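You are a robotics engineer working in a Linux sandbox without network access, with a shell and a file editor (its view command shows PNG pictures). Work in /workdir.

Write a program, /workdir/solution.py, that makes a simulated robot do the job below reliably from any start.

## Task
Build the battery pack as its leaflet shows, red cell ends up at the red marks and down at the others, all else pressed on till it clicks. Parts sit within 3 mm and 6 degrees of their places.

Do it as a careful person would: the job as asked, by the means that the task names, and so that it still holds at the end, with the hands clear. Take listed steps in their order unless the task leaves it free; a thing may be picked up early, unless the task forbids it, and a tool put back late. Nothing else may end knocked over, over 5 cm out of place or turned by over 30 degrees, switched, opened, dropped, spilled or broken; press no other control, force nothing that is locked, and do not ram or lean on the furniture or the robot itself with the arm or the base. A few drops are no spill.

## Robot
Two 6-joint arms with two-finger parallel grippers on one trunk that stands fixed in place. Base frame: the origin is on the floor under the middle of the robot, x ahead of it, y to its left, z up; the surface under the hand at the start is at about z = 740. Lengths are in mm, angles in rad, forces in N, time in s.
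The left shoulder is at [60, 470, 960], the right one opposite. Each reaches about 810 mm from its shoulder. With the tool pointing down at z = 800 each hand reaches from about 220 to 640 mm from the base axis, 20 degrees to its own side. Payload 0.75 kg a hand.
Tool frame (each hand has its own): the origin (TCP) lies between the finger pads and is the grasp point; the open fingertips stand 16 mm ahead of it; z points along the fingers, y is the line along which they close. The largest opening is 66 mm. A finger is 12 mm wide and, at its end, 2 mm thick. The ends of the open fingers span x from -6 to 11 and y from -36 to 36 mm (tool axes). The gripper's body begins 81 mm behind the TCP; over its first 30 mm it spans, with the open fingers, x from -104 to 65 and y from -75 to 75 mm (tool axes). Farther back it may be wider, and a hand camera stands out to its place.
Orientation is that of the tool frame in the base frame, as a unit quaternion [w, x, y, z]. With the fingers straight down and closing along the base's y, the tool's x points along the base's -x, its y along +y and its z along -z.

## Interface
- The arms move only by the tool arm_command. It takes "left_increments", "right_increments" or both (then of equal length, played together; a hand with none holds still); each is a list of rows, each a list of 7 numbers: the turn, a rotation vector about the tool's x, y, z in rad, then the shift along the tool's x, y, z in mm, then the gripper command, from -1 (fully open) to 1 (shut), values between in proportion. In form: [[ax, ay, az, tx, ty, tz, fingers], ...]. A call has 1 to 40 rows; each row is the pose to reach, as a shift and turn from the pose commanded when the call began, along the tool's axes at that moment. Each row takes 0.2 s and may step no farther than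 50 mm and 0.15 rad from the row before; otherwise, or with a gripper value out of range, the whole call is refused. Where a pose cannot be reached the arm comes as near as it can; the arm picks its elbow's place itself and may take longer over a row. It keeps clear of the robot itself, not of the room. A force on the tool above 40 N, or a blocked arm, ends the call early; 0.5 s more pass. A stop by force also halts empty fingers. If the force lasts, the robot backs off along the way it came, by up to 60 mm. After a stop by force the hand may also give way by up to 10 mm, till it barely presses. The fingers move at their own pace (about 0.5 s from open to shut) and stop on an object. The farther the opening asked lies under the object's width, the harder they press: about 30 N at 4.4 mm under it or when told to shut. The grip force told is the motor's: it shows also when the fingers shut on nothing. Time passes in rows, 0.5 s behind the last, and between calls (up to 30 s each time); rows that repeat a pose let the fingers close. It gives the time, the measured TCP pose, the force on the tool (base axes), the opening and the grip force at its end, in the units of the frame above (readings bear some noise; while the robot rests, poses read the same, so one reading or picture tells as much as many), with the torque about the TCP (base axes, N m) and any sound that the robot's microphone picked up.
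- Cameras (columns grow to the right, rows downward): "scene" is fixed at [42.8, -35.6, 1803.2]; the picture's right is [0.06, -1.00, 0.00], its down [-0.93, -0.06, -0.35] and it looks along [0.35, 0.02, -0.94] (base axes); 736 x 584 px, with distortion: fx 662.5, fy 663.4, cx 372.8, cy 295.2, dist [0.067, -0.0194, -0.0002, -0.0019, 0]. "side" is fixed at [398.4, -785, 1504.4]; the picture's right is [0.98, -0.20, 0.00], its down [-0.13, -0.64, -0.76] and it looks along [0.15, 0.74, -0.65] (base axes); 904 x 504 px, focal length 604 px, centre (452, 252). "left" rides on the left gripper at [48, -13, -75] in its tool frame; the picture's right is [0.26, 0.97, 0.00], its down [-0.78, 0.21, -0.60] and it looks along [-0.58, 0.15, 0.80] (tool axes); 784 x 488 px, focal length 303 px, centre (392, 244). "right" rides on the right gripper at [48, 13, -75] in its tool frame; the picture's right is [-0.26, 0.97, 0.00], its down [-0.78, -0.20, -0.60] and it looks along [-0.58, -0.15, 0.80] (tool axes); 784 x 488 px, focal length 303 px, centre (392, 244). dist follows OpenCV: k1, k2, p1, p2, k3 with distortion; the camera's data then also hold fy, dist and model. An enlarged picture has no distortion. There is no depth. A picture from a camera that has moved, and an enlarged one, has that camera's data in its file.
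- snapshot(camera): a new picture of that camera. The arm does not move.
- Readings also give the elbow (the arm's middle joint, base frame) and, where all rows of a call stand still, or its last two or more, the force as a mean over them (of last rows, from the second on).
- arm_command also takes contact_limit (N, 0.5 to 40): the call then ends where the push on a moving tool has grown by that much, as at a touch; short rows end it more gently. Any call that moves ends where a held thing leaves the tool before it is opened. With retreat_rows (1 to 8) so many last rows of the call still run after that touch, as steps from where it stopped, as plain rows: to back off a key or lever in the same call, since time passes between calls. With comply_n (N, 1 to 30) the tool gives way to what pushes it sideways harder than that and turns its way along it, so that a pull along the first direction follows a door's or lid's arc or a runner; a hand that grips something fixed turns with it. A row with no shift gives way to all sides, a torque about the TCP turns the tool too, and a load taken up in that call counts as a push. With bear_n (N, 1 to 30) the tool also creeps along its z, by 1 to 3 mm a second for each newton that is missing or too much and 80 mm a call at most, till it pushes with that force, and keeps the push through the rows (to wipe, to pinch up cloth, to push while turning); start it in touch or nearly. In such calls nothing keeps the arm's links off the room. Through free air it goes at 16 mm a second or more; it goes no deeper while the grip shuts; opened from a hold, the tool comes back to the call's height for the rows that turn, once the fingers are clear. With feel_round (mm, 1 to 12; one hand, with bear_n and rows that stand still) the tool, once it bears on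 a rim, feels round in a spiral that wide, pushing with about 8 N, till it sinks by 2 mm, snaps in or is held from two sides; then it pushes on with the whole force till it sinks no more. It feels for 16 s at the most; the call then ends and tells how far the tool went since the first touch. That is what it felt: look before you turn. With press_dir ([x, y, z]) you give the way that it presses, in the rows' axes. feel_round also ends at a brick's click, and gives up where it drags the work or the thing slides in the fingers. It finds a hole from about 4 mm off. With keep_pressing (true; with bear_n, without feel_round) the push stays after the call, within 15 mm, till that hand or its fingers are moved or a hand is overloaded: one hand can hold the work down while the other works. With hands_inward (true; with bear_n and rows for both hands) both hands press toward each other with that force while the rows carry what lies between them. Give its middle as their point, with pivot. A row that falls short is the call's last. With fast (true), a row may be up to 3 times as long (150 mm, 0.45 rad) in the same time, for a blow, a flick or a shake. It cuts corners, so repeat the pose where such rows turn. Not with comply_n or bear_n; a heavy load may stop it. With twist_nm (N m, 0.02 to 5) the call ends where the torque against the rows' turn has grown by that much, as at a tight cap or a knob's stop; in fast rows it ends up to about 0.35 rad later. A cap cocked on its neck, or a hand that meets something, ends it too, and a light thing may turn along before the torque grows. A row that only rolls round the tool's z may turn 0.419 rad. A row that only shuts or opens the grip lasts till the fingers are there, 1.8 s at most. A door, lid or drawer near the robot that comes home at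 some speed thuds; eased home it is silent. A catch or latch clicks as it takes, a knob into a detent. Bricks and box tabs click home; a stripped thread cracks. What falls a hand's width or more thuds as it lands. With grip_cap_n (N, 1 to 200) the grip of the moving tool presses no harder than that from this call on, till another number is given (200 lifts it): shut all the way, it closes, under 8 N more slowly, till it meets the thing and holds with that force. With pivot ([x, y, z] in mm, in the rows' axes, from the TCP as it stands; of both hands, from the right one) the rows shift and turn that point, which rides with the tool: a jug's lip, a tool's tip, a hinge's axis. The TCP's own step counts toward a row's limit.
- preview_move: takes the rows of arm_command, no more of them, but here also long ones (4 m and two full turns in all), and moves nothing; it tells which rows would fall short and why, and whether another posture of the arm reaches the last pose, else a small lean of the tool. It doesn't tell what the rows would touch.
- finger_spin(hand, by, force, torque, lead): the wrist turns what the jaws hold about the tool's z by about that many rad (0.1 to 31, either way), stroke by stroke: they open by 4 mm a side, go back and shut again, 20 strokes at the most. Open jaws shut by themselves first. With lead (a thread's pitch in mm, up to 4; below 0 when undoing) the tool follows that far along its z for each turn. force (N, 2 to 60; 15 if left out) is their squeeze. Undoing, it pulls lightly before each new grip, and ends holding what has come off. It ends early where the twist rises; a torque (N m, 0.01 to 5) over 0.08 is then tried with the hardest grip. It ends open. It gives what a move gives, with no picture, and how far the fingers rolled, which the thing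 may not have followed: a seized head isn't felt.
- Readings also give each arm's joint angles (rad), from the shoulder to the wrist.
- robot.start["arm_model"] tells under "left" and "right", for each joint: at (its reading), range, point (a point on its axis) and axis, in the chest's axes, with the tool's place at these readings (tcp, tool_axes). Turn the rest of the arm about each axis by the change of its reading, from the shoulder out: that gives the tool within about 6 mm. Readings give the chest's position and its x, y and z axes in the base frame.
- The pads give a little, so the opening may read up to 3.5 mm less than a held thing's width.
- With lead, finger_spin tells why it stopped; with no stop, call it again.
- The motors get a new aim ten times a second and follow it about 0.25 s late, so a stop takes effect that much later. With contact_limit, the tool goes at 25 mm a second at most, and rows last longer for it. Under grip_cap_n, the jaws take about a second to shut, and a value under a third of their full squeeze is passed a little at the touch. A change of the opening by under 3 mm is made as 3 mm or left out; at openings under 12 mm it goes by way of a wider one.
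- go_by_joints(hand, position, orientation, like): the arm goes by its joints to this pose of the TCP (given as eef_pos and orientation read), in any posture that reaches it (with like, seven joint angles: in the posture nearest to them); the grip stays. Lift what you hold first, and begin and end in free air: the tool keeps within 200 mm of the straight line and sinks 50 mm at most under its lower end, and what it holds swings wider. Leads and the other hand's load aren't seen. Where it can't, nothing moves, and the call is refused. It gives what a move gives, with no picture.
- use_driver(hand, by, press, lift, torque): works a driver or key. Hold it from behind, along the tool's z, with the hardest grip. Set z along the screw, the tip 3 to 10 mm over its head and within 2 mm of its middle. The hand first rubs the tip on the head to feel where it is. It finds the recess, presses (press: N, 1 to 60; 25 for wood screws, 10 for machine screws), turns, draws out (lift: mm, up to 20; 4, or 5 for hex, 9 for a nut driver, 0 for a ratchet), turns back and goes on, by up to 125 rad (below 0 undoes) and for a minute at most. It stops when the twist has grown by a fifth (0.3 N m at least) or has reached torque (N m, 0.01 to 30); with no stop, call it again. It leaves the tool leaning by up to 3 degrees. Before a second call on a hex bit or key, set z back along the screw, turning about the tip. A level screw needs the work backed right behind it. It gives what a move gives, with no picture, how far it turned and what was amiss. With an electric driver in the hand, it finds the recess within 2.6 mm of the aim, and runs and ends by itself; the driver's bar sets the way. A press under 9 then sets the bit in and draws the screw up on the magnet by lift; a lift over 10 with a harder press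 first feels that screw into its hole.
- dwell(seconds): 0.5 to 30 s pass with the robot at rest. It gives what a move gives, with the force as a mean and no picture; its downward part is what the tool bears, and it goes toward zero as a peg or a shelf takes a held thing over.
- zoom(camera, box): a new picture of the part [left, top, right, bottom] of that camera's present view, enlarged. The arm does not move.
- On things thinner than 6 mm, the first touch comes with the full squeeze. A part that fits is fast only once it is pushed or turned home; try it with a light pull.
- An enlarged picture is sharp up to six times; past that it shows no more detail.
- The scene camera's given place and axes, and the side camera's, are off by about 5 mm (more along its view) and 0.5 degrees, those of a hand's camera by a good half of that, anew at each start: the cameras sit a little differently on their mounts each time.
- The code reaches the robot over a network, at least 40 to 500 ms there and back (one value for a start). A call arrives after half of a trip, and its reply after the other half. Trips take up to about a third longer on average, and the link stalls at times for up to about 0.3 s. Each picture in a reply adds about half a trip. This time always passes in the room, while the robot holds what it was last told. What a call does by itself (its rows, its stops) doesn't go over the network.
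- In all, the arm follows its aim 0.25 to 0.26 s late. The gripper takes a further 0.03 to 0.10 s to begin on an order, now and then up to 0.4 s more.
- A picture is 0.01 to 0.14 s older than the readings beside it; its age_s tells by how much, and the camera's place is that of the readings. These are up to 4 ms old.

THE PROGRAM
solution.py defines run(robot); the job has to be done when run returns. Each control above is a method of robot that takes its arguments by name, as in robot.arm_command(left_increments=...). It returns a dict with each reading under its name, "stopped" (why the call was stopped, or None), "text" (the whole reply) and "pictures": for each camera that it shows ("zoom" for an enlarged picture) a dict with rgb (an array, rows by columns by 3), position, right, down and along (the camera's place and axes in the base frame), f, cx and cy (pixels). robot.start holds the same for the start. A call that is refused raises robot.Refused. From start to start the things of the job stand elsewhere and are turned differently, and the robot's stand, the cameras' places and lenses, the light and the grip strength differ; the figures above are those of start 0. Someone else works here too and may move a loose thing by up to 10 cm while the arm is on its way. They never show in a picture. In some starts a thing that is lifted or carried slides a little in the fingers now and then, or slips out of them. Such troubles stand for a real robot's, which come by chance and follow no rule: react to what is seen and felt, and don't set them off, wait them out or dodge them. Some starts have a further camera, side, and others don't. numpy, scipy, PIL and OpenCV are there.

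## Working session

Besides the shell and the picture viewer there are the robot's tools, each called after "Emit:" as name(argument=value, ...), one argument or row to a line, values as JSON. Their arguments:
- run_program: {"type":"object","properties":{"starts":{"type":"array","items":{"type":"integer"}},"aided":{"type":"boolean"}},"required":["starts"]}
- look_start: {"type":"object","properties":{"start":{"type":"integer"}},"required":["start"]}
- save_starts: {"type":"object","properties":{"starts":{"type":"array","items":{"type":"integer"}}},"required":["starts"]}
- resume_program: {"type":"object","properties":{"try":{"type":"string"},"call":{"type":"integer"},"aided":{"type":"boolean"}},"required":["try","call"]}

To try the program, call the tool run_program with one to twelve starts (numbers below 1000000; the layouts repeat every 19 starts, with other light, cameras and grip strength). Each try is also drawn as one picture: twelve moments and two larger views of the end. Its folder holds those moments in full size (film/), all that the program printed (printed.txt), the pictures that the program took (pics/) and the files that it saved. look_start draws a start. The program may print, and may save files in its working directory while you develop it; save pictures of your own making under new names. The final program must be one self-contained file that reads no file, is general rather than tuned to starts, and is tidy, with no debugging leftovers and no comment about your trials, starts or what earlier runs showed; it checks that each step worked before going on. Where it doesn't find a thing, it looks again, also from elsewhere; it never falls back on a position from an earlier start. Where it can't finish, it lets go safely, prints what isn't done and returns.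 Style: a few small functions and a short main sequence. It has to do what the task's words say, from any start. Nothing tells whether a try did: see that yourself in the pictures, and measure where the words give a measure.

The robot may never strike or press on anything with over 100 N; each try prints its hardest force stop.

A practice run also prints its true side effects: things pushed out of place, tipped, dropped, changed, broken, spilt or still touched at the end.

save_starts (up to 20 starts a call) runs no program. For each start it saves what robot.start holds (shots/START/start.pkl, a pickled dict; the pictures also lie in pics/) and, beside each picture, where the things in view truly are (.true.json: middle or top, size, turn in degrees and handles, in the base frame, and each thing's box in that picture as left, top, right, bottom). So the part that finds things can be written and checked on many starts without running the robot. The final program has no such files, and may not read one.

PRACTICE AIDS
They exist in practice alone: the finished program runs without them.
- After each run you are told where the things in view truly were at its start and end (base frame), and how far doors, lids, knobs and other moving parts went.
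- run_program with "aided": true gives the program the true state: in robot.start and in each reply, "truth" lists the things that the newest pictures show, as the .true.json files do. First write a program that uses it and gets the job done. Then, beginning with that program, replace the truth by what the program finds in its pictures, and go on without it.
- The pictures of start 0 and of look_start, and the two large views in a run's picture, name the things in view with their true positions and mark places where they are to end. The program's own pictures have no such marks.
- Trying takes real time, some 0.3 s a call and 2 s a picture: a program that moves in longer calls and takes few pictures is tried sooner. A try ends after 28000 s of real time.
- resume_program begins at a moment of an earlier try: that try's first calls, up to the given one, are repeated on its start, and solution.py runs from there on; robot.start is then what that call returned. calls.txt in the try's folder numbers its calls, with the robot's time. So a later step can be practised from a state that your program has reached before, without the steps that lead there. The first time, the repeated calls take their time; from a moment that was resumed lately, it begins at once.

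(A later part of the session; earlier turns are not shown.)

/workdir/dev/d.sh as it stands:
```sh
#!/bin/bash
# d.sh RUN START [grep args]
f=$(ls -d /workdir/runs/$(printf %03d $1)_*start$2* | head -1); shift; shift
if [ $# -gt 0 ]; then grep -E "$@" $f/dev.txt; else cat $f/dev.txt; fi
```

```bash
cd /workdir; cd dev; bash d.sh 35 119 | awk '/BUILT 13/{f=1} f' | grep -v -E 'fit SETBACK|lower' | cut -c1-150 | head -36
```

```text
813 978s BUILT 13 terminal block
818 989s   locate gauge q0.60 [304.5 166.  763. ] moved [92.3 -1.  -0.8 -0.8 14.6 -2. ] [828]
821 1000s   locate gauge q0.53 [308.6 175.  759.4] moved [-103.3   13.5   16.4    4.1    9.    -3.6] [831]
824 1011s   locate gauge q0.45 [307.9 183.8 746.9] moved [  7.6 -51.    0.9  -0.7   8.8 -12.5] [834]
827 1022s   locate gauge q0.56 [310.1 189.7 744.3] moved [ 0.9 -1.6  0.8  2.2  5.8 -2.6] [837]
827 1022s take SETBACK the gauge is not seen clearly
846 1033s STOCK holder [ -0.    0.  -91.5] [503.2 -82.3 751. ] li[ 583 -208  775] ga[305 151 765] bu[ 637 -346  747] bu[394 -80 758]
849 1050s   locate gauge q0.53 [305.1 155.  762.9] moved [ 2.9  0.6 -0.3 -0.3  3.6 -2.1] [859]
869 1084s take SETBACK the gauge is not in the fingers
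889 1090s STOCK holder [  0.    0.  -91.5] [503.2 -82.3 751. ] li[ 583 -208  774] ga[306 151 765] bu[ 637 -346  747] bu[395 -80 758]
892 1105s   locate gauge q0.54 [307.  161.3 768.7] moved [-0.8  1.3 -0.6  1.4  9.8  3.7] [902]
895 1116s   locate gauge q0.55 [306.9 161.6 769.7] moved [-0.6  0.7  0.1 -0.1  0.3  1. ] [905]
910 1141s take SETBACK the gauge is not in the fingers
932 1150s STOCK holder [ -0.    0.  -91.5] [503.2 -82.3 751. ] li[ 583 -208  774] ga[306 151 765] bu[ 637 -346  747] bu[395 -80 758]
936 1168s   locate gauge q0.50 [303.7 153.9 763.4] moved [ 2.1  2.3  0.1 -1.9  2.5 -1.7] [946]
942 1182s take SETBACK the gauge is gone
965 1192s STOCK holder [  0.    0.  -91.5] [503.2 -82.3 751. ] li[ 583 -208  774] ga[306 151 765] bu[ 637 -346  747] bu[395 -80 758]
968 1209s   locate gauge q0.55 [304.3 154.6 762.1] moved [ 2.1 -4.3 -0.3 -1.3  3.1 -3. ] [978]
974 1223s take SETBACK the gauge is gone
997 1233s STOCK holder [ -0.    0.  -91.5] [503.2 -82.3 751. ] li[ 583 -208  774] ga[306 151 765] bu[ 637 -346  747] bu[395 -80 758]
1000 1249s   locate gauge q0.49 [303.5 153.  764.1] moved [ 3.4  1.6  0.1 -2.2  1.6 -0.9] [1010]
1006 1264s take SETBACK the gauge is gone
1029 1273s STOCK holder [  0.    0.  -91.5] [503.2 -82.3 751. ] li[ 583 -208  774] ga[306 151 765] bu[ 637 -346  747] bu[395 -80 758]
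1033 1292s   locate gauge q0.55 [304.3 154.5 762.2] moved [ 2.1 -4.  -0.3 -1.3  3.  -2.8] [1043]
1039 1306s take SETBACK the gauge is gone
1062 1317s STOCK holder [ -0.    0.  -91.5] [503.2 -82.3 751. ] li[ 583 -208  774] ga[306 151 765] bu[ 637 -346  747] bu[395 -80 758]
1066 1334s   locate gauge q0.56 [304.4 154.4 762.3] moved [ 2.  -4.1 -0.3 -1.3  2.9 -2.7] [1076]
1072 1349s take SETBACK the gauge is gone
```

```bash
cd /workdir && wc -l src/*.py && cat src/h_work.py
```

```text
  157 src/a_geom.py
  192 src/b_fit.py
  121 src/c_parts.py
  226 src/d_scene.py
  365 src/e_arm.py
  138 src/f_plan.py
  273 src/g_job.py
  302 src/h_work.py
 1774 total
# ---------------------------------------------------------------- the job

class Job(Bench):
    """The moves that build the pack. Each raises a Setback where it finds that it has not worked."""

    carried = None

    def doubt(self, thing, reason):
        """A setback after which the part is rather looked for elsewhere."""
        thing.perched = False
        self.doubts.append(thing.middle())
        return Setback(f"the {thing.kind.name} {reason}")

    def approach(self, choose):
        """Go over the part of the best plan and look at it, till the plan fits what is seen."""
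        for _ in range(4):
            plan = choose()
            arm, thing, before, middle = plan.arm, plan.thing, plan.thing.T, plan.thing.middle()
            above = aimed(raised(overhead(plan.start @ plan.grip, thing.kind, plan.grip, self.room().ceiling), 15), thing.top())
            if plan.score == NEVER:
                arm = self.arms[int(middle[1] < 0)]
                above = facing(middle, arm.heading(middle), 35 * DEG, 0, 170)
            self.park(self.other(arm))
            arm.travel(above, self.heights())
            view = arm.look(middle, norm(thing.kind.size) / 2 + 25)
            if self.locate(thing, view) <= .45:
                self.failed.append(plan.start @ plan.grip)
                raise self.doubt(thing, "is not where it was")
            change = between(before, thing.T, thing.kind.middle)
            if norm(change[:3]) < (10 if thing.kind is CELL else 6) * DEG and norm(change[3:]) < 5:
                if plan.score == NEVER:
                    raise self.doubt(thing, "is out of reach")
                return plan, inv(before) @ plan.start, view
        raise Setback(f"the {thing.kind.name} is not seen clearly")

    def take(self, choose):
        """Pick up a part. Gives the plan that it is held by."""
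        plan, turn, view = self.approach(choose)
        arm, thing, kind, ceiling = plan.arm, plan.thing, plan.thing.kind, self.room().ceiling
        arm.opening = min(plan.width + 2 * PLAY, 66)
        arm.move(overhead(thing.T @ turn @ plan.grip, kind, plan.grip, ceiling - 20))
        arm.lower(thing.T @ turn @ plan.grip, stop=28)
        near = arm.look(thing.middle(), norm(kind.size) / 2 + 12)
        near.screen += self.surroundings(thing)
        if refine([near], kind.shape, thing.T, thing.T, spread(3, 3))[1] < .35:
            raise Setback(f"the {kind.name} is gone")
        thing.T = refine([view, near], kind.shape, thing.T, thing.T, spread(3, 3))[0]
        self.failed.append(thing.T @ turn @ plan.grip)
        if arm.lower(self.failed[-1], tolerance=1.5) > 3:
            raise Setback(f"the fingers do not get down to the {kind.name}")
        arm.grip(8 if kind.small and not plan.final else 200)
        plan.grip, self.carried, thing.perched = kind.squared(inv(thing.T @ turn) @ arm.tool()), plan, False
        arm.load = kind.shape.at(inv(plan.grip))
        self.check_hold(plan)
        arm.rise(overhead(arm.tool(), kind, plan.grip, ceiling)[2, 3] - arm.tool()[2, 3])
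        self.check_hold(plan)
        self.failed.pop()
        return plan

    def check_hold(self, plan):
        if plan.arm.width() < 3:
            self.carried, plan.arm.load = None, NOTHING
            raise Setback(f"the {plan.thing.kind.name} is not in the fingers")
        plan.thing.T = plan.arm.tool() @ inv(plan.grip)

    def carry(self, plan):
        room = self.room(plan.thing)
        plan.arm.travel(overhead(plan.tool(), plan.thing.kind, plan.grip, room.ceiling), room.heights)
        self.check_hold(plan)

    def regrip(self, plan):
        """Check that a part can still reach its seat as it now lies in the fingers, and turn it where that is easier."""
        kind = plan.thing.kind
        options = self.room(plan.thing).rate(kind.held_by([plan.grip], [plan.width], [0]), plan.end, slack=kind.drop + 3, margin=.05)
        scores = options.scores[self.arms.index(plan.arm), :, 0]
        if scores.max() == NEVER:
            self.failed.append(plan.tool())
            raise Setback(f"the {kind.name} has slid too far in the fingers")
        best = 0 if scores[0] > scores.max() - 1 else scores.argmax()
        plan.end, plan.gap = options.poses[best], options.gaps[best, 0]
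        return best > 0

    def let_go(self, plan):
        plan.arm.set_fingers(max(plan.width, plan.arm.width()) + 2 * PLAY)
        self.carried, plan.arm.load = None, NOTHING
        plan.arm.rise(max(self.room().ceiling - apply(plan.arm.tool(), TIP)[2], 40))
        plan.arm.set_fingers(NARROW)

    def lay_down(self, plan):
        """Put a held part on a free place."""
        arm, thing = plan.arm, plan.thing
        self.carry(plan)
        view, before = arm.look(thing.middle(), norm(thing.kind.size) / 2 + 15), thing.T
        if self.find_part([view], thing, in_fingers(arm.tool(), thing.T)) < .5:
            thing.T = before
        plan.grip = inv(thing.T) @ arm.tool()
        if arm.lower(raised(plan.tool(), -1.5), gate=1.5, tolerance=3) > 20:
            self.failed.append(plan.tool())
            raise Setback(f"there is no room to lay down the {thing.kind.name}")
        thing.T = arm.tool() @ inv(plan.grip)
        self.let_go(plan)
        thing.T = shift(*between(plan.end, thing.T, thing.kind.middle)[3:5]) @ plan.end

    def watch(self, arm, thing, place, lookouts, count):
        """Views of a part and its place: by the hand that works there, and by the other one from so many lookouts."""
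        watcher, spot, views = self.other(arm), (thing.middle() + place[:3, 3]) / 2, []
        radius = max(norm(spot - place[:3, 3]) + 25, .6 * norm(thing.kind.size), 42)
        for T in lookouts[:count]:
            watcher.travel(T, self.heights())
            views.append((watcher.look(spot, radius), arm.tool()))
        for view, tool in views * bool(self.carried):
            view.back = tool @ inv(arm.tool())
        lookouts[:count] = lookouts[:count][::-1]
        return [arm.look(spot, radius)] + [view for view, _ in views]

    def aim_at_seat(self, plan, lookouts, count):
        """See how the held part lies over its seat, and correct the plan by that."""
        arm, thing, seat = plan.arm, plan.thing, inv(self.holder.T) @ plan.end
        for count, enough in ((count, .45), (2, .38)):
            views = self.watch(arm, thing, plan.end, lookouts, count)
            self.check_hold(plan)
            if self.sight(views, thing, in_fingers(arm.tool(), thing.T)) > enough:
                plan.end, plan.grip = self.holder.T @ seat, inv(thing.T) @ arm.tool()
                arm.load = thing.kind.shape.at(inv(plan.grip))
                return
        raise Setback(f"the {thing.kind.name} is not seen over its place")

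    def descend(self, plan, lookouts, count):
        """Bring a held part down through the narrow places on its way, as far as it goes without force."""
        arm, kind, before = plan.arm, plan.thing.kind, plan.end[:3, 3]
        self.aim_at_seat(plan, lookouts, count)
        if self.regrip(plan) or norm(plan.end[:3, 3] - before) > 7:
            self.park(self.other(arm))
            self.carry(plan)
            lookouts[:] = self.lookouts(arm, plan.tool(), plan.thing, plan.end)
            self.aim_at_seat(plan, lookouts, count)
        for gate in kind.gates:
            if plan.height() > gate + 16:
                if arm.lower(plan.tool(), plan.nose(), gate + 10, gate) > gate + 16:
                    return
                self.aim_at_seat(plan, lookouts, count)
            arm.lower(plan.tool(), plan.nose(), plan.gap if kind.drop else gate - 1, gate, kind.leeway)

    def insert(self, plan):
        """Bring a held part into its seat, pressing it home unless it is a cell."""
        arm, thing, kind, clicks = plan.arm, plan.thing, plan.thing.kind, self.link.clicks
        self.carry(plan)
        lookouts, lead = self.lookouts(arm, plan.tool(), thing, plan.end), kind.gates[-1]
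        for attempt in range(6):
            self.descend(plan, lookouts, 2 if attempt > 1 or kind in (BOARD, LID) else 1)
            inside = max(kind.drop + 2.5, plan.gap + 1)
            if kind is not CELL and self.link.clicks == clicks:
                self.aim_at_seat(plan, lookouts, 1)
                centred = norm(arm.miss(plan.tool(), plan.nose())[3:5]) < (1.6 if kind is LID else 2.5)
                if centred and plan.height() < (inside if kind.drop else lead + 2):
                    arm.press(plan.tool(), TIP, 1 if kind is FUSE else 2.5)
            if self.link.clicks > clicks or plan.height() < inside and (kind is not LID or attempt > 1):
                break
            arm.rise(max(lead + 14 - plan.height(), 12))
        else:
            self.failed.append(plan.tool())
            raise Setback(f"the {kind.name} does not go in")
        self.let_go(plan)
        self.confirm(arm, thing, inv(self.holder.T) @ plan.end, lookouts, clicks)

    def inspect(self, arm, thing, seat, lookouts, clicked):
        """See how far a part that was let go is off its seat, from more places if it does not seem to be in it."""
        thing.perched = True
        for count in (1, 2):
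            thing.T = place = self.holder.T @ seat
            if count > 1:
                arm.travel(aimed(raised(arm.tool(), 40), thing.top()), self.heights())
            seen = self.sight(self.watch(arm, thing, place, lookouts, count), thing, in_seat(place)) > .4
            if not seen:
                thing.T = self.holder.T @ seat
            off = between(self.holder.T @ seat, thing.T, thing.kind.middle)
            if seen and norm(off[:2]) < 5 * DEG and norm(off[3:]) < 2.2:
                return off
        if not clicked and (not seen or norm(off[:2]) > 15 * DEG or norm(off[3:5]) > 4):
            raise Setback(f"the {thing.kind.name} is not in its place")
        return off

    def push_home(self, thing):
        """Press on a part's top with an edge of the shut fingertips. Gives the arm that did it."""
        kind, room = thing.kind, self.room(thing)
        crown = thing.middle() + thing.T[:3, :3] @ kind.crown + Z * kind.size[2] / 2
        tools = [hand_pose(crown, heading * DEG, lean * DEG, roll) @ shift(-edge, 0, -TIP[2]) for heading, lean, (roll, edge)
                 in itertools.product(range(-90, 91, 15), (15, 22, 30, 40), ((0, 8.65), (np.pi, -1.4)))]
        scores = room.rate(kind.held_by(inv(thing.T) @ tools, [0] * len(tools), [0] * len(tools)), thing.T, slack=3).scores[:, 0]
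        if scores.max() == NEVER:
            raise Setback(f"the top of the {kind.name} is out of reach")
        a, i = np.unravel_index(scores.argmax(), scores.shape)
        arm, point = self.arms[a], apply(inv(tools[i]), crown)
        self.park(self.other(arm))
        arm.set_fingers(0)
        arm.travel(raised(tools[i], 40), self.heights())
        arm.lower(tools[i], point, 1, 1)
        arm.press(raised(tools[i], -8), point, 2.5)
        arm.rise(40)
        arm.set_fingers(NARROW)
        return arm

    def confirm(self, arm, thing, seat, lookouts, clicks):
        """Push on a part till it has clicked, or a cell till it is down, and count it as built."""
        for pushes in range(3):
            clicked = self.link.clicks > clicks
            off = self.inspect(arm, thing, seat, lookouts, clicked)
            if off[5] < 2.2 and (clicked or thing.kind is CELL) or pushes == 2 and (clicked or off[5] < 1.2):
                break
            if pushes == 2:
                raise Setback(f"the {thing.kind.name} does not go home")
            arm = self.push_home(thing)
            lookouts = self.lookouts(arm, raised(arm.tool(), -40), thing, thing.T)
        if norm(off[:3] * [1, 1, thing.kind is not CELL]) > 6 * DEG or norm(off[3:]) > 3:
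            print(f"the {thing.kind.name} is in, but does not seem to sit square")
        thing.T = self.holder.T @ seat
        self.loose.remove(thing)
        self.built.append(thing)
        self.level_pack()

    def clear_the_back(self):
        """Fetch the parts that the grown pack would bar the way to, and put back the holder if it had to go for that."""
        def aside(thing):
            seats = [self.site @ seat for kind, seat in STEPS if kind is thing.kind and thing in cut]
            there = Room(self.arms, self.survey.fixed).rate(thing.kind, seats[0], slack=thing.kind.drop) if seats else None
            return relay(thing, self.room(thing), self.barred(*(other for other in cut if other is not thing)), there)

        for _ in range(14):
            cut = self.cut_off()
            if cut:
                first = min(cut, key=lambda thing: len(self.blockers(thing)))
                things = [other for other in self.blockers(first) if other not in cut] or [first]
                self.lay_down(self.take(lambda: max(map(aside, things), key=lambda plan: plan.score > NEVER)))
            elif norm(between(self.site, self.holder.T, HOLDER.middle) * [100, 100, 100, 1, 1, 1]) > 20:
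                self.lay_down(self.take(lambda: self.plan([self.holder], self.site)))
            else:
                return
        raise Setback("the parts behind the holder do not come free")

    def fit(self, kind, seat):
        """Do one step of the leaflet, by way of a free place where no grip suits both ends."""
        def choose():
            things = [thing for thing in self.loose if thing.kind is kind]
            if not things:
                raise Setback(f"no {kind.name} is in sight")
            handy = ([thing for thing in things if thing.perched] or
                     [thing for thing in things if kind is not CELL or thing.T[2, 2] * seat[2, 2] > -.5] or things)
            plan = self.plan(handy, self.holder.T @ seat)
            return plan if plan.score > NEVER else max([plan] + self.make_way(plan.thing), key=lambda plan: plan.score)

        for _ in range(6):
            plan = self.take(choose)
            if plan.final:
                return self.insert(plan)
            self.lay_down(plan)
        raise Setback(f"no grip suits the {kind.name}")

    def put_away(self):
        """Lay down what is held, and take both hands out of the way."""
        for arm in self.arms:
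            if apply(arm.tool(), TIP)[2] < MAT + 120:
                if not self.carried or self.carried.arm is not arm:
                    arm.set_fingers(max(arm.opening, NARROW))
                arm.rise(MAT + 135 - apply(arm.tool(), TIP)[2])
        plan = self.carried
        if plan:
            self.park(self.other(plan.arm))
            kind, room = plan.thing.kind, self.room(plan.thing)
            places = room.free_places(kind, self.barred()) + [plan.start]
            options = room.rate(kind.held_by([plan.grip], [plan.width], [0]), places, slack=6)
            scores = options.scores[self.arms.index(plan.arm), :, 0]
            plan.end = options.poses[scores.argmax()] if scores.max() > NEVER else plan.start
            self.lay_down(plan)
        self.park(*self.arms)

    def persist(self, tries, action, *details):
        """Do something; after a setback, clear the hands, look over the table and try anew."""
        for attempt in range(tries):
            try:
                if attempt:
                    self.put_away()
                if attempt and self.survey:
                    self.take_stock()
                return action(*details)
            except (Setback, self.robot.Refused) as setback:
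                print("setback:", setback)
        raise Setback("too many setbacks")


def run(robot):
    job = Job(robot)
    try:
        job.persist(4, job.get_ready)
        job.persist(8, job.clear_the_back)
        for kind, seat in STEPS:
            job.persist(8, job.fit, kind, seat)
    except Setback:
        print("not done:", ", ".join(kind.name for kind, _ in STEPS[len(job.built):]))
    try:
        job.persist(4, job.put_away)
    except Setback:
        print("not done: clearing the hands")
```

```bash
cd /workdir && cat src/g_job.py
```

```text
# ---------------------------------------------------------------- what is where

STEPS = ([(CELL, shift(x, y, 36.5)) for x, y in HOLES if x % 42 == 0]
         + [(CELL, shift(x, y, 36.5) @ ON_HEAD) for x, y in HOLES if x % 42]
         + [(BOARD, shift(z=70)), (FUSE, shift(-34, 0, 82.1)), (BLOCK, shift(0, 0, 82.1)), (GAUGE, shift(34, 0, 82.1)),
            (LID, shift(z=44.3)), (BUTTON, shift(-54, 0, 100.7)), (BUTTON, shift(54, 0, 100.7))])
BASES = {CELL: HOLDER, BOARD: HOLDER, FUSE: BOARD, BLOCK: BOARD, GAUGE: BOARD, LID: HOLDER, BUTTON: LID}
HIGH_GROUND = np.maximum(TRUNK, MAT + 85)


class Bench:
    """The arms, the holder with what is built onto it, and the loose parts."""

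    def __init__(self, robot):
        self.robot, self.link = robot, Link(robot)
        self.arms = [Arm(self.link, "left"), Arm(self.link, "right")]
        self.survey, self.stands, self.built, self.loose = None, NOTHING, [], []
        self.failed, self.doubts = [], []  # tool poses that did not work, and places where a part was not found

    def things(self, *without):
        return [thing for thing in [self.holder] + self.built + self.loose if thing not in without]

    def heights(self, *without):
        return with_shape(self.survey.fixed, shapes(self.things(*without))) if self.survey else HIGH_GROUND

    def room(self, *without):
        return Room(self.arms, self.heights(*without), self.failed)

    def other(self, arm):
        return self.arms[arm is self.arms[0]]

    def base(self, kind):
        return next(thing for thing in self.things() if thing.kind is BASES[kind])

    def pack(self):
        """The holder with all that is built onto it, in the holder's frame."""
        return shapes([self.holder] + self.built).at(inv(self.holder.T))

    def move_pack(self, move):
        for thing in [self.holder] + self.built:
            thing.T = move @ thing.T

    def level_pack(self):
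        self.move_pack(level(self.holder.T) @ inv(self.holder.T))

    def park(self, *arms):
        for arm in arms:
            arm.travel(arm.home, self.heights())
            if arm.opening != NARROW:
                arm.set_fingers(NARROW)

    def get_ready(self):
        """Find the holder, and calibrate the arms and the scene camera on it."""
        self.park(*self.arms)
        survey = Survey(panorama(self.robot), np.eye(4))
        found = survey.find(HOLDER, 1, [])
        if not found:
            raise Setback("the holder is not in sight")
        self.holder, seen = found[0], level(found[0].T)
        calibrate(self.arms, self.holder, np.maximum(survey.fixed, HIGH_GROUND))
        self.correction, self.site = self.holder.T @ inv(seen), self.holder.T
        self.take_stock()
        self.stands = sum((STANDS.at(thing.T) for thing in self.loose if thing.kind is BOARD), NOTHING)
        self.survey.fixed = with_shape(self.survey.fixed, self.stands)

    def missing(self, kind):
        return sum(step[0] is kind for step in STEPS) - sum(thing.kind is kind for thing in self.things())

    def search(self, least=.8):
        """Look for the missing parts in the survey's view. Tells whether all are found."""
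        for kind in PARTS:
            self.loose += self.survey.find(kind, self.missing(kind), self.things(), self.doubts, least)
        return not any(map(self.missing, PARTS))

    def search_by_hand(self):
        """Look for the missing parts with the hands' cameras; failing that, make do with what the scene hints at."""
        scene = self.survey.view
        for arm in self.arms:
            for x in (480, 630, 330):
                spot = np.array([x, 170 * arm.side, MAT])
                arm.travel(facing(spot, 0, (x - 300) / 10 * DEG, 0, 200), np.maximum(self.heights(), HIGH_GROUND))
                self.survey.see(arm.look(spot, 115))
                if self.search():
                    return self.park(arm)
            self.park(arm)
        self.survey.see(scene)
        self.search(.55)

    def take_stock(self):
        """Look over the table for the pack and for all parts that are not yet in it."""
        self.survey = Survey(panorama(self.robot), self.correction)
        self.survey.fixed = with_shape(self.survey.fixed, self.stands)
        self.level_pack()
        pack, T = self.pack(), self.holder.T
        view = self.survey.view.around(self.holder.middle(), 200)
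        turned = [T @ pose(Z * a * DEG) for a in range(-45, 46, 5)]
        here, there = (best_fit(match_resting(view, pack, guesses, radius, 1)) for guesses, radius in (([T], 5), (turned, 120)))
        if there[1] > here[1] + .1:
            self.move_pack(level(there[0]) @ inv(self.holder.T))
        before, self.loose = self.loose, [thing for thing in self.loose if thing.perched]
        self.search()
        heights = self.heights()
        for thing in before:  # what is missing may lie on the pack, if it was last over it
            if self.missing(thing.kind) and not thing.perched and norm((thing.middle() - self.holder.middle())[:2]) < 65:
                thing.T = raised(thing.T, -max(clearance(thing.T[None], thing.kind.corners, heights)[0], 0))
                if all(norm(thing.middle() - place) > 15 for place in self.doubts):
                    thing.perched = True
                    self.loose.append(thing)
        if any(map(self.missing, PARTS)):
            self.search_by_hand()

    # ---- choosing moves

    def barred(self, *things):
        """Where nothing is to be laid down: round the holder's own place, behind it, and near these things."""
        along, across, _ = np.moveaxis(apply(inv(self.site), np.dstack([GRID, GRID[..., 0] * 0])), -1, 0)
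        barred = (abs(along) < 105) & (across > -50)
        for thing in things:
            barred |= norm(GRID - thing.middle()[:2], axis=2) < 150
        return barred

    def plan(self, things, goal):
        """The best move that brings one of these parts to the goal, or nearer to it."""
        kind = things[0].kind
        there = self.room(*(thing for thing in things if thing.perched or kind is HOLDER)).rate(kind, goal, slack=kind.drop)
        plans = [Plan(self.arms, thing, self.room(thing).rate(kind, thing.T, there.best().max(0) > NEVER), there)
                 for thing in things]
        for thing in things:
            if max(plan.score for plan in plans) < 3:
                plans.append(relay(thing, self.room(thing), self.barred(), there))
        return max(plans, key=lambda plan: plan.score)

    def blockers(self, thing):
        """The things that have to go before a part can be taken."""
        def ease(*without):
            return self.room(thing, *without).ways_to_take(thing).scores.max()
        near = [other for other in [self.holder] * (not self.built) + self.loose
                if other is not thing and norm(other.middle() - thing.middle()) < 220]
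        enough = min(ease(*near) - .4, 1.2)
        for other in list(near):
            if ease(*(t for t in near if t is not other)) >= enough:
                near.remove(other)
        return near

    def make_way(self, thing):
        """The moves that take away something that bars the way to a part."""
        return [relay(other, self.room(other), self.barred(thing)) for other in self.blockers(thing) if other is not self.holder]

    def cut_off(self):
        """The parts that the grown pack would bar the way to."""
        later = Room(self.arms, with_shape(self.survey.fixed, box(130, 54, 0, 108).at(self.site)))
        bare = Room(self.arms, self.survey.fixed)
        return [thing for thing in self.loose if norm(thing.middle() - self.site[:3, 3]) < 200
                and later.ways_to_take(thing).scores.max() < min(1.2, bare.ways_to_take(thing).scores.max() - .4)]

    def lookouts(self, arm, tool, thing, place):
        """Two poses from which the other hand sees a part over its place, and keeps clear of the hand that works there.

        The first adds most to what that hand sees itself, the second to what the first sees.
        """
        watcher, spot, lift = self.other(arm), place[:3, 3] + 25 * Z, thing.kind.gates[0] + 4
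        poses = np.array([facing(spot, watcher.heading(spot) + watcher.side * a * DEG, lean * DEG, 0, far + norm(thing.kind.size) / 3)
                          for a, lean, far in itertools.product(range(30, -61, -15), (35, 48), (138, 178, 228))])
        busy = cKDTree(np.vstack([apply(raised(tool, height), HAND) for height in (0, 40, 80)]))
        apart = np.array([busy.query(apply(T, HAND))[0].min() for T in poses])
        good = (watcher.ease(poses) > 0) & (clearance(poses, HAND, grown(self.heights(), 8)) > 15)
        poses = poses[good & (apart >= min(45, apart[good].max(initial=0)))]
        if not len(poses):
            raise Setback("there is no place to watch from")
        points = apply(raised(place, lift), thing.kind.shape.edges[::9, :3])
        points = points[points[:, 2] < points[:, 2].min() + 22]
        screen = (GRIPPER + fingers(arm.width())).at(raised(tool, lift)) + shapes(self.built)
        eyes = (poses @ watcher.mount)[:, :3, 3]
        merits = np.array([2 * np.mean(~hidden(points, eye, screen.solids)) for eye in eyes]) - norm(eyes - spot, axis=1) / 200
        first = (merits + norm(np.cross(unit(eyes - spot), unit((tool @ arm.mount)[:3, 3] - spot)), axis=1)).argmax()
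        second = (merits + 1.5 * norm(np.cross(unit(eyes - spot), unit(eyes[first] - spot)), axis=1)).argmax()
        return [poses[first], poses[second]]

    # ---- looking from near by

    def surroundings(self, thing):
        """What may hide some of a loose part: the other things, and the ring that a cell may stand in."""
        in_ring = thing.kind is CELL and abs(thing.T[2, 2]) > .9 and heights_at(grown(self.survey.fixed, 8), thing.middle()) > MAT
        return shapes(self.things(thing)) + (RING.at(shift(*thing.middle()[:2], MAT)) if in_ring else NOTHING)

    def locate(self, thing, view):
        """Find a part in a hand camera's view: as it lay, lying otherwise, or leaning. Tells how well it fits."""
        kind, middle = thing.kind, thing.middle()
        view.screen += self.surroundings(thing)
        ground = heights_at(self.survey.ground, middle)
        fits = [best_fit(fit for T in [thing.T] + [thing.T @ pose(Z * np.pi)] * (kind is LID)
                         for fit in match_resting(view, kind.shape, [T], 12, 3))]
        for rest in kind.rests * kind.small:
            fits += match_resting(view, kind.shape, [kind.lying(turn, *middle[:2], ground) for turn in yaws(kind, rest)], 15, 3)
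        if kind.stand:
            fits += match_resting(view, kind.shape, [kind.lying(level(thing.T), *middle[:2], ground)], 15, 3)
        if best_fit(fits)[1] < (.85 if kind.small else .58):
            fits += [(T, quality - .07) for T, quality in match_leaning(view, thing)]
        under = [self.base(kind)] + self.built * (kind is LID) if thing.perched else []
        filled = with_shape(0 * self.survey.ground, shapes(self.things(thing, *under)))
        T, quality = best_fit(((T, quality * (clearance(T[None], kind.core, filled)[0] > 0)) for T, quality in fits), .04)
        if quality > .45:
            thing.T = kind.nearest_turn(T, thing.T)
        return quality

    def screen(self, views, things):
        """Tell the views of both hands what may hide things from them. The first view is the working hand's."""
        views[0].screen = views[0].fingers + shapes(things)
        for view in views[1:]:
            view.screen = views[0].screen + views[0].gripper + view.fingers

    def find_pack(self, views):
        """Correct the pack's place by views of it. Tells whether they show it there, and not a hole or two farther on."""
        self.screen(views, self.loose)
        pack, T = self.pack(), self.holder.T
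        guesses = [T] + sweep(views, pack, [level(T) @ pose(Z * a * DEG) for a in range(-6, 7, 2)], 15, 2)
        found, quality, _ = best_fit((refine(views, pack, G, level(G), ON_THE_MAT) for G in guesses), .08)
        rivals = [refine(views, pack, G, G, ON_THE_MAT)[1] for G in (level(found) @ shift(x) for x in (-42, -21, 21, 42))]
        if quality < max(.3, max(rivals) - .08):
            return False
        self.move_pack(found @ inv(T))
        return True

    def find_part(self, views, thing, play):
        """Fit a part that is thought to be at its pose, but may have moved within some play."""
        self.screen(views, self.things(thing))
        shape, T, (guesses, axes, info) = thing.kind.shape, thing.T, play
        singles = [refine([view], shape, G, T, info, (4, 2.5, 1.6, 1))[0]
                   for view in views for G in sweep([view], shape, guesses, 10, 2, axes)]
        guesses = [T] + sweep(views, shape, guesses, 10, 3, axes) + singles
        thing.T, quality, _ = best_fit((refine(views, shape, G, T, info) for G in guesses), .02)
        return quality

    def sight(self, views, thing, play):
        """Find a part and the pack under it in views from both hands. Gives the share of the part's edges found."""
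        base, prior = self.base(thing.kind), thing.T
        if not self.find_pack(views):
            return 0
        self.find_part([views[0], views[-1]], thing, play)
        self.screen(views, self.things(thing, base))
        pair = [Thing(base.kind, base.T), thing]
        upright = level(self.holder.T) @ inv(self.holder.T) @ base.T
        share = line_up(views, pair, [(upright, ON_THE_MAT), (prior, play[2])])
        self.move_pack(pair[0].T @ inv(base.T))
        if thing.kind is LID and thing.T[2, 3] < MAT + 70:
            self.find_plugs(views[0], thing)
        return share

    def find_plugs(self, view, lid):
        """Take the pack to be where the lid's windows show the plugs, as these have to pass through them."""
        view.screen, offsets = view.fingers + lid.shape(), []
        info = spread(np.array([.3, .3, 2]), np.array([2, 2, .1]))
        for plug in (thing for thing in self.built if thing.kind in (BLOCK, GAUGE)):
            guesses = [plug.T] + sweep([view], plug.kind.shape, [plug.T], 6, 2)
            T, quality, _ = best_fit(refine([view], plug.kind.shape, G, plug.T, info) for G in guesses)
            offsets += [T[:2, 3] - plug.T[:2, 3]] * int(quality > .58)
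        self.move_pack(shift(*np.mean(offsets or [(0, 0)], 0)))


ON_THE_MAT = spread(np.array([.4, .4, 3]), np.array([4, 4, 1]))


def in_fingers(tool, T):
    """The play of a part held at T: the poses it may have turned to, the ways it may slide, and how sure its pose is."""
    tip = apply(tool, TIP)
    turned = [pose(tool[:3, 1] * a * DEG, tip) @ pose(at=-tip) @ T for a in range(-36, 37, 3)]
    return turned, tool[:3, [0, 2]].T, spread(np.array([3, 12, 3]), np.array([6, 1.5, 6]), tool[:3, :3])


def in_seat(T):
    """The play of a part that was let go at T: it may lean or stand proud."""
    leaning = [T @ pose(axis * a * DEG) for axis in (X, Y) for a in (0, -12, -6, 6, 12)]
    return leaning, (T[:3, 1], Z), spread(6, np.array([3, 3, 6]))
```

```bash
cd /workdir && cat src/d_scene.py
```

```text
# ---------------------------------------------------------------- the table, as the scene camera shows it

# log red/green, log blue/green and log brightness, each against the mat's, and their spreads
COLOURS = dict(mat=(0, 0, -.1, .09, .08, .3), wood=(.38, -.4, 0, .07, .09, .25), white=(.22, -.15, .48, .06, .07, .2),
               black=(.22, -.12, -.65, .06, .07, .45), yellow=(.38, -.88, .05, .12, .2, .4),
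               green=(-.45, -.4, -.4, .25, .15, .35), red=(1.2, -.15, -.3, .35, .15, .35))
GRID = np.stack(np.meshgrid(np.arange(170., 800, 2), np.arange(-520., 520, 2), indexing="ij"), -1)
TRUNK = np.float32(np.where(abs(GRID[..., 1]) < 370, 852 * (GRID[..., 0] < 180), 900 * (GRID[..., 0] < 190)))
RAIL, FIXTURE = 22, 20  # how high the tray's end rails and its rings and stands are, over the mat
RING = rod((34, 0), (34, FIXTURE), n=12)
STANDS = row(box(10, 56, -BOARD.stand, 0), (36,), (-36,))


def cell_of(points):
    """Where points lie in the grid of the height maps."""
    return ((np.asarray(points)[..., :2] - GRID[0, 0]) / 2 + .5).astype(int).clip(0, np.array(GRID.shape[:2]) - 1)


def heights_at(heights, points):
    at = cell_of(points)
    return heights[at[..., 0], at[..., 1]]


def with_shape(heights, shape):
    """A height map with a shape put on it."""
    heights = heights.copy()
    for corners, _, _ in shape.solids:
        layer = cv2.fillConvexPoly(np.zeros_like(heights), cv2.convexHull(cell_of(corners)[:, ::-1].astype(np.int32)),
                                   float(corners[:, 2].max()))
        np.maximum(heights, layer, out=heights)
    return heights


def grown(image, radius):
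    return cv2.dilate(image, cv2.getStructuringElement(cv2.MORPH_ELLIPSE, (2 * radius + 1,) * 2))


def opened(mask, size):
    return cv2.morphologyEx(mask.astype(np.uint8), cv2.MORPH_OPEN, np.ones((size, size)))


def hull_of(mask, least):
    """The convex hull round all patches of a mask that have so many pixels."""
    _, labels, stats, _ = cv2.connectedComponentsWithStats(mask)
    points = cv2.findNonZero(mask * (stats[labels, cv2.CC_STAT_AREA] >= least))
    return np.zeros_like(mask) if points is None else cv2.fillConvexPoly(np.zeros_like(mask), cv2.convexHull(points), 1)


def panorama(robot):
    """The work area in one picture, put together from enlarged ones."""
    whole = View(robot.snapshot(camera="scene")["pictures"]["scene"])
    uv = whole.project(list(itertools.product((220, 730), (-450, 450), (TABLE, TABLE + 80))))
    low, high, tile = uv.min(0).clip(0), uv.max(0).clip(None, whole.size), whole.size // 4
    counts = np.ceil((high - low - 6) / (tile - 6)).astype(int)
    corners = itertools.product(*(np.linspace(a, b, n).astype(int) for a, b, n in zip(low, high - tile, counts)))
    return stitch([robot.zoom(camera="scene", box=np.r_[corner, corner + tile].tolist())["pictures"]["zoom"]
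                   for corner in corners])


def stitch(tiles):
    f = tiles[0]["f"]
    spans = np.array([(np.outer((0, 1), tile["rgb"].shape[1::-1]) - (tile["cx"], tile["cy"])) * f / tile["f"] for tile in tiles])
    low = spans.min((0, 1))
    width, height = (spans.max((0, 1)) - low).astype(int)
    rgb = np.full((height, width, 3), 110, np.uint8)
    for tile, span in zip(tiles, spans):
        k = f / tile["f"]
        cv2.warpAffine(tile["rgb"], np.c_[k * np.eye(2), span[0] - low + (k - 1) / 2], (width, height), rgb,
                       cv2.INTER_LINEAR, cv2.BORDER_TRANSPARENT)
    return dict(tiles[0], rgb=rgb, cx=-low[0], cy=-low[1])


def colour_odds(rgb, mat):
    """For each colour, how likely each pixel has it."""
    middles, spreads = np.split(np.float32(list(COLOURS.values()))[..., None], 2, 1)
    odds = np.empty((len(COLOURS),) + rgb.shape[:2], np.float16)
    for i, line in enumerate(cv2.blur(rgb, (3, 3))):
        r, g, b = np.log((line + np.float32(10)) / np.float32(mat + 10)).T
        traits = np.array([r - g, b - g, ((r + g + b) / 3).clip(-1)])
        likely = (1 + (((traits - middles) / spreads) ** 2).sum(1) / 6) ** -4
        odds[:, i] = likely / (likely.sum(0) + .005)
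    return dict(zip(COLOURS, odds))


def level(T):
    """The nearest pose that stands on the mat."""
    return pose(Z * twist(T)[2], (*T[:2, 3], MAT))


def shapes(things):
    return sum((thing.shape() for thing in things), NOTHING)


class Thing:
    """A part and its pose. It is perched when it was last seen loose on the pack."""

    def __init__(self, kind, T):
        self.kind, self.T, self.perched = kind, T, False

    def shape(self):
        return self.kind.shape.at(self.T)

    def middle(self):
        return apply(self.T, self.kind.middle)

    def top(self):
        return np.r_[self.middle()[:2], apply(self.T, self.kind.corners)[:, 2].max()]


class Survey:
    """One look over the table: the ground, the fixtures on it, and a search for parts."""

    def __init__(self, picture, correction):
        self.see(View(picture, correction @ camera_pose(picture)))
        odds = colour_odds(self.plan(self.view.rgb, MAT), self.mat_colour)
        _, labels, stats, _ = cv2.connectedComponentsWithStats(opened(odds["mat"] > .6, 3))
        middle, size, angle = cv2.minAreaRect(GRID[labels == 1 + stats[1:, cv2.CC_STAT_AREA].argmax()].astype(np.float32))
        tray = pose(Z * (angle + 90 * (size[0] < size[1])) * DEG, (*middle, 0))
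        self.ground = with_shape(np.full(GRID.shape[:2], TABLE, np.float32), box(max(size), min(size) + 4, 0, MAT).at(tray))
        rails = row(box(14, min(size) + 8, 0, MAT + RAIL), (max(size) / 2 + 6,), (-max(size) / 2 - 6,))
        wood = opened(colour_odds(self.plan(self.view.rgb, MAT + FIXTURE / 2), self.mat_colour)["wood"] > .5, 2)
        wood = cv2.morphologyEx(wood, cv2.MORPH_CLOSE, np.ones((7, 7))) * (-grown(-self.ground, 10) == MAT)
        leaflet = hull_of(opened(odds["white"] > .5, 2) * (self.ground == TABLE) * (GRID[..., 0] > middle[0]), 400)
        self.fixed = with_shape(np.maximum(self.ground + FIXTURE * wood + 4 * np.cumsum(leaflet, 0, np.float32), TRUNK), rails.at(tray))
        dark = (odds["black"] + odds["mat"] > .4) & (self.ground == TABLE)
        self.table = (leaflet + opened(dark, 20) == 0) & (abs(GRID[..., 0] - 480) < 240) & (abs(GRID[..., 1] - middle[1]) < max(size) / 2 + 110)

    def see(self, view):
        """Search in this view from now on."""
        self.view, self.cover = view, view.screen
        plan = self.plan(view.rgb, MAT).astype(float)
        self.mat_colour = np.median(plan[(plan[..., 2] > 1.15 * plan[..., 0]) & (plan[..., 1] > 1.1 * plan[..., 0])], 0)
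        self.odds = colour_odds(view.rgb, self.mat_colour)

    def plan(self, image, height):
        """The picture laid onto the grid at some height."""
        points = np.dstack([GRID, np.full(GRID.shape[:2], height)])
        return cv2.remap(cv2.blur(image, (3, 3)), self.view.project(points).astype(np.float32), None, cv2.INTER_LINEAR)

    def blobs(self, kind, taken, count):
        """The likeliest places of patches with the kind's colour and size."""
        patch = np.vstack([corners for corners, _, colour in kind.shape.solids if colour == kind.colour])
        size = np.sort(np.ptp(patch, axis=0))
        height = MAT + size[1] / 2
        tint = np.float32(self.odds[kind.colour]) + np.float32(self.odds["red"]) * (kind is CELL)
        odds = -grown(-grown(self.plan(tint * ~taken, height) * self.table, 1), 1)
        inner, outer = (cv2.blur(odds, (int(n) // 2 | 1,) * 2) for n in (.8 * size[1], 1.5 * size[2] + 10))
        score = inner - outer
        tops = np.argwhere((score >= grown(score, int(size[1] / 3))) & (score > .1))
        tops = tops[np.argsort(-score[tuple(tops.T)])[:count]]
        return [np.r_[GRID[i, j], height] for i, j in tops], patch.mean(0)

    def colour_match(self, thing, taken):
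        """How well the picture has the thing's colours inside its outline, and not around it."""
        view, shape = self.view.around(thing.middle(), norm(thing.kind.size)), thing.shape()
        u, v = (self.view.centre - view.centre).round().astype(int)
        window = np.s_[v:v + view.size[1], u:u + view.size[0]]
        canvas, free = view.paint(shape), ~taken[window]
        shares = [self.odds[colour][window][(canvas == i) & free] for i, (_, _, colour) in enumerate(shape.solids) if colour]
        sizes = np.sqrt([share.size for share in shares]) + 1e-6
        inside = sum(share.sum(dtype=float) / size for share, size in zip(shares, sizes)) / sizes.sum()
        inside *= min(2.5 * free[canvas >= 0].sum() / ((canvas >= 0).sum() + 1), 1)
        rim = (grown(np.uint8(canvas >= 0), 7) > grown(np.uint8(canvas >= 0), 2)) & free
        return max(inside - self.odds[thing.kind.colour][window][rim].sum(dtype=float) / (rim.sum() + 1), 0)

    def examine(self, kind, point, anchor, taken):
        """The best score and pose for a part whose anchor shows at this point."""
        view, results = self.view.around(point, norm(kind.size) + 15), []
        for rest in kind.rests:
            guesses = []
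            for turn in yaws(kind, rest):
                T = kind.lying(turn, *point[:2], heights_at(self.ground, point) + kind.stand)
                at = apply(T, anchor)
                guesses.append(pose(at=view.cast(view.project(point), at[2]) - at) @ T)
            for T, quality in match_resting(view, kind.shape, guesses, 5 + kind.size.max() / 3, 1):
                results.append((2 * np.sqrt(quality * self.colour_match(Thing(kind, T), taken)), T))
        return max(results, key=lambda result: result[0])

    def find(self, kind, count, others, doubts=(), least=.8):
        """Up to count parts of a kind that are not among the other things, the clearest first.

        Doubts are places where a closer look has shown nothing.
        """
        found, known = [], {}
        while len(found) < count:
            there = shapes(others + found)
            self.view.screen, filled = self.cover + there, with_shape(0 * self.ground, there)
            taken = grown(self.view.paint(self.view.screen), 3) >= 0
            points, anchor = self.blobs(kind, taken, 8)
            best, thing = least, None
            for point in map(tuple, points):
                if point not in known:
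                    known[point] = self.examine(kind, np.array(point), anchor, taken)
                score, T = known[point]
                score -= .2 * sum(norm(apply(T, kind.middle) - place) < 15 for place in doubts)
                if score > best and not heights_at(filled, apply(T, kind.core)).any():
                    best, thing = score, Thing(kind, T)
                if best > 1.2:
                    break
            if not thing:
                break
            found.append(thing)
            known = {point: result for point, result in known.items() if norm(point - thing.middle()) > 60}
        self.view.screen = self.cover
        return found


def yaws(kind, rest, step=0):
    """The turns about the vertical that a part lying this way may have, so many degrees apart."""
    alike = len(kind.turns) if abs(rest[2, 2]) > .9 else 1
    return [pose(Z * a) @ rest for a in np.arange(0, 2 * np.pi / alike, (step or (15 if kind.size.max() < 100 else 5)) * DEG)]


def match_resting(view, shape, guesses, radius, give):
    """Fit the best few guesses for a resting shape; give is how unsure its height and tilt are."""
    info = spread(np.array([give, give, 10]), np.array([5, 5, give]))
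    return [refine([view], shape, T, T, info)[:2] for T in sweep([view], shape, guesses, radius, 3)]


def match_leaning(view, thing):
    """Fit guesses for a part that leans on something: a small one may be turned any way."""
    kind, middle = thing.kind, thing.middle()
    count, share = (2000, 1) if kind.size.max() < 70 else (200, .08)
    guesses = [pose(turn, middle) @ pose(at=-middle) @ thing.T for turn in share * Rotation.random(count, 0).as_rotvec()]
    return [refine([view], kind.shape, T, T, spread(15, 8), (4, 2.5, 1.6, 1, .6, .4))[:2]
            for T in sweep([view], kind.shape, guesses, 15, count // 40)]
```

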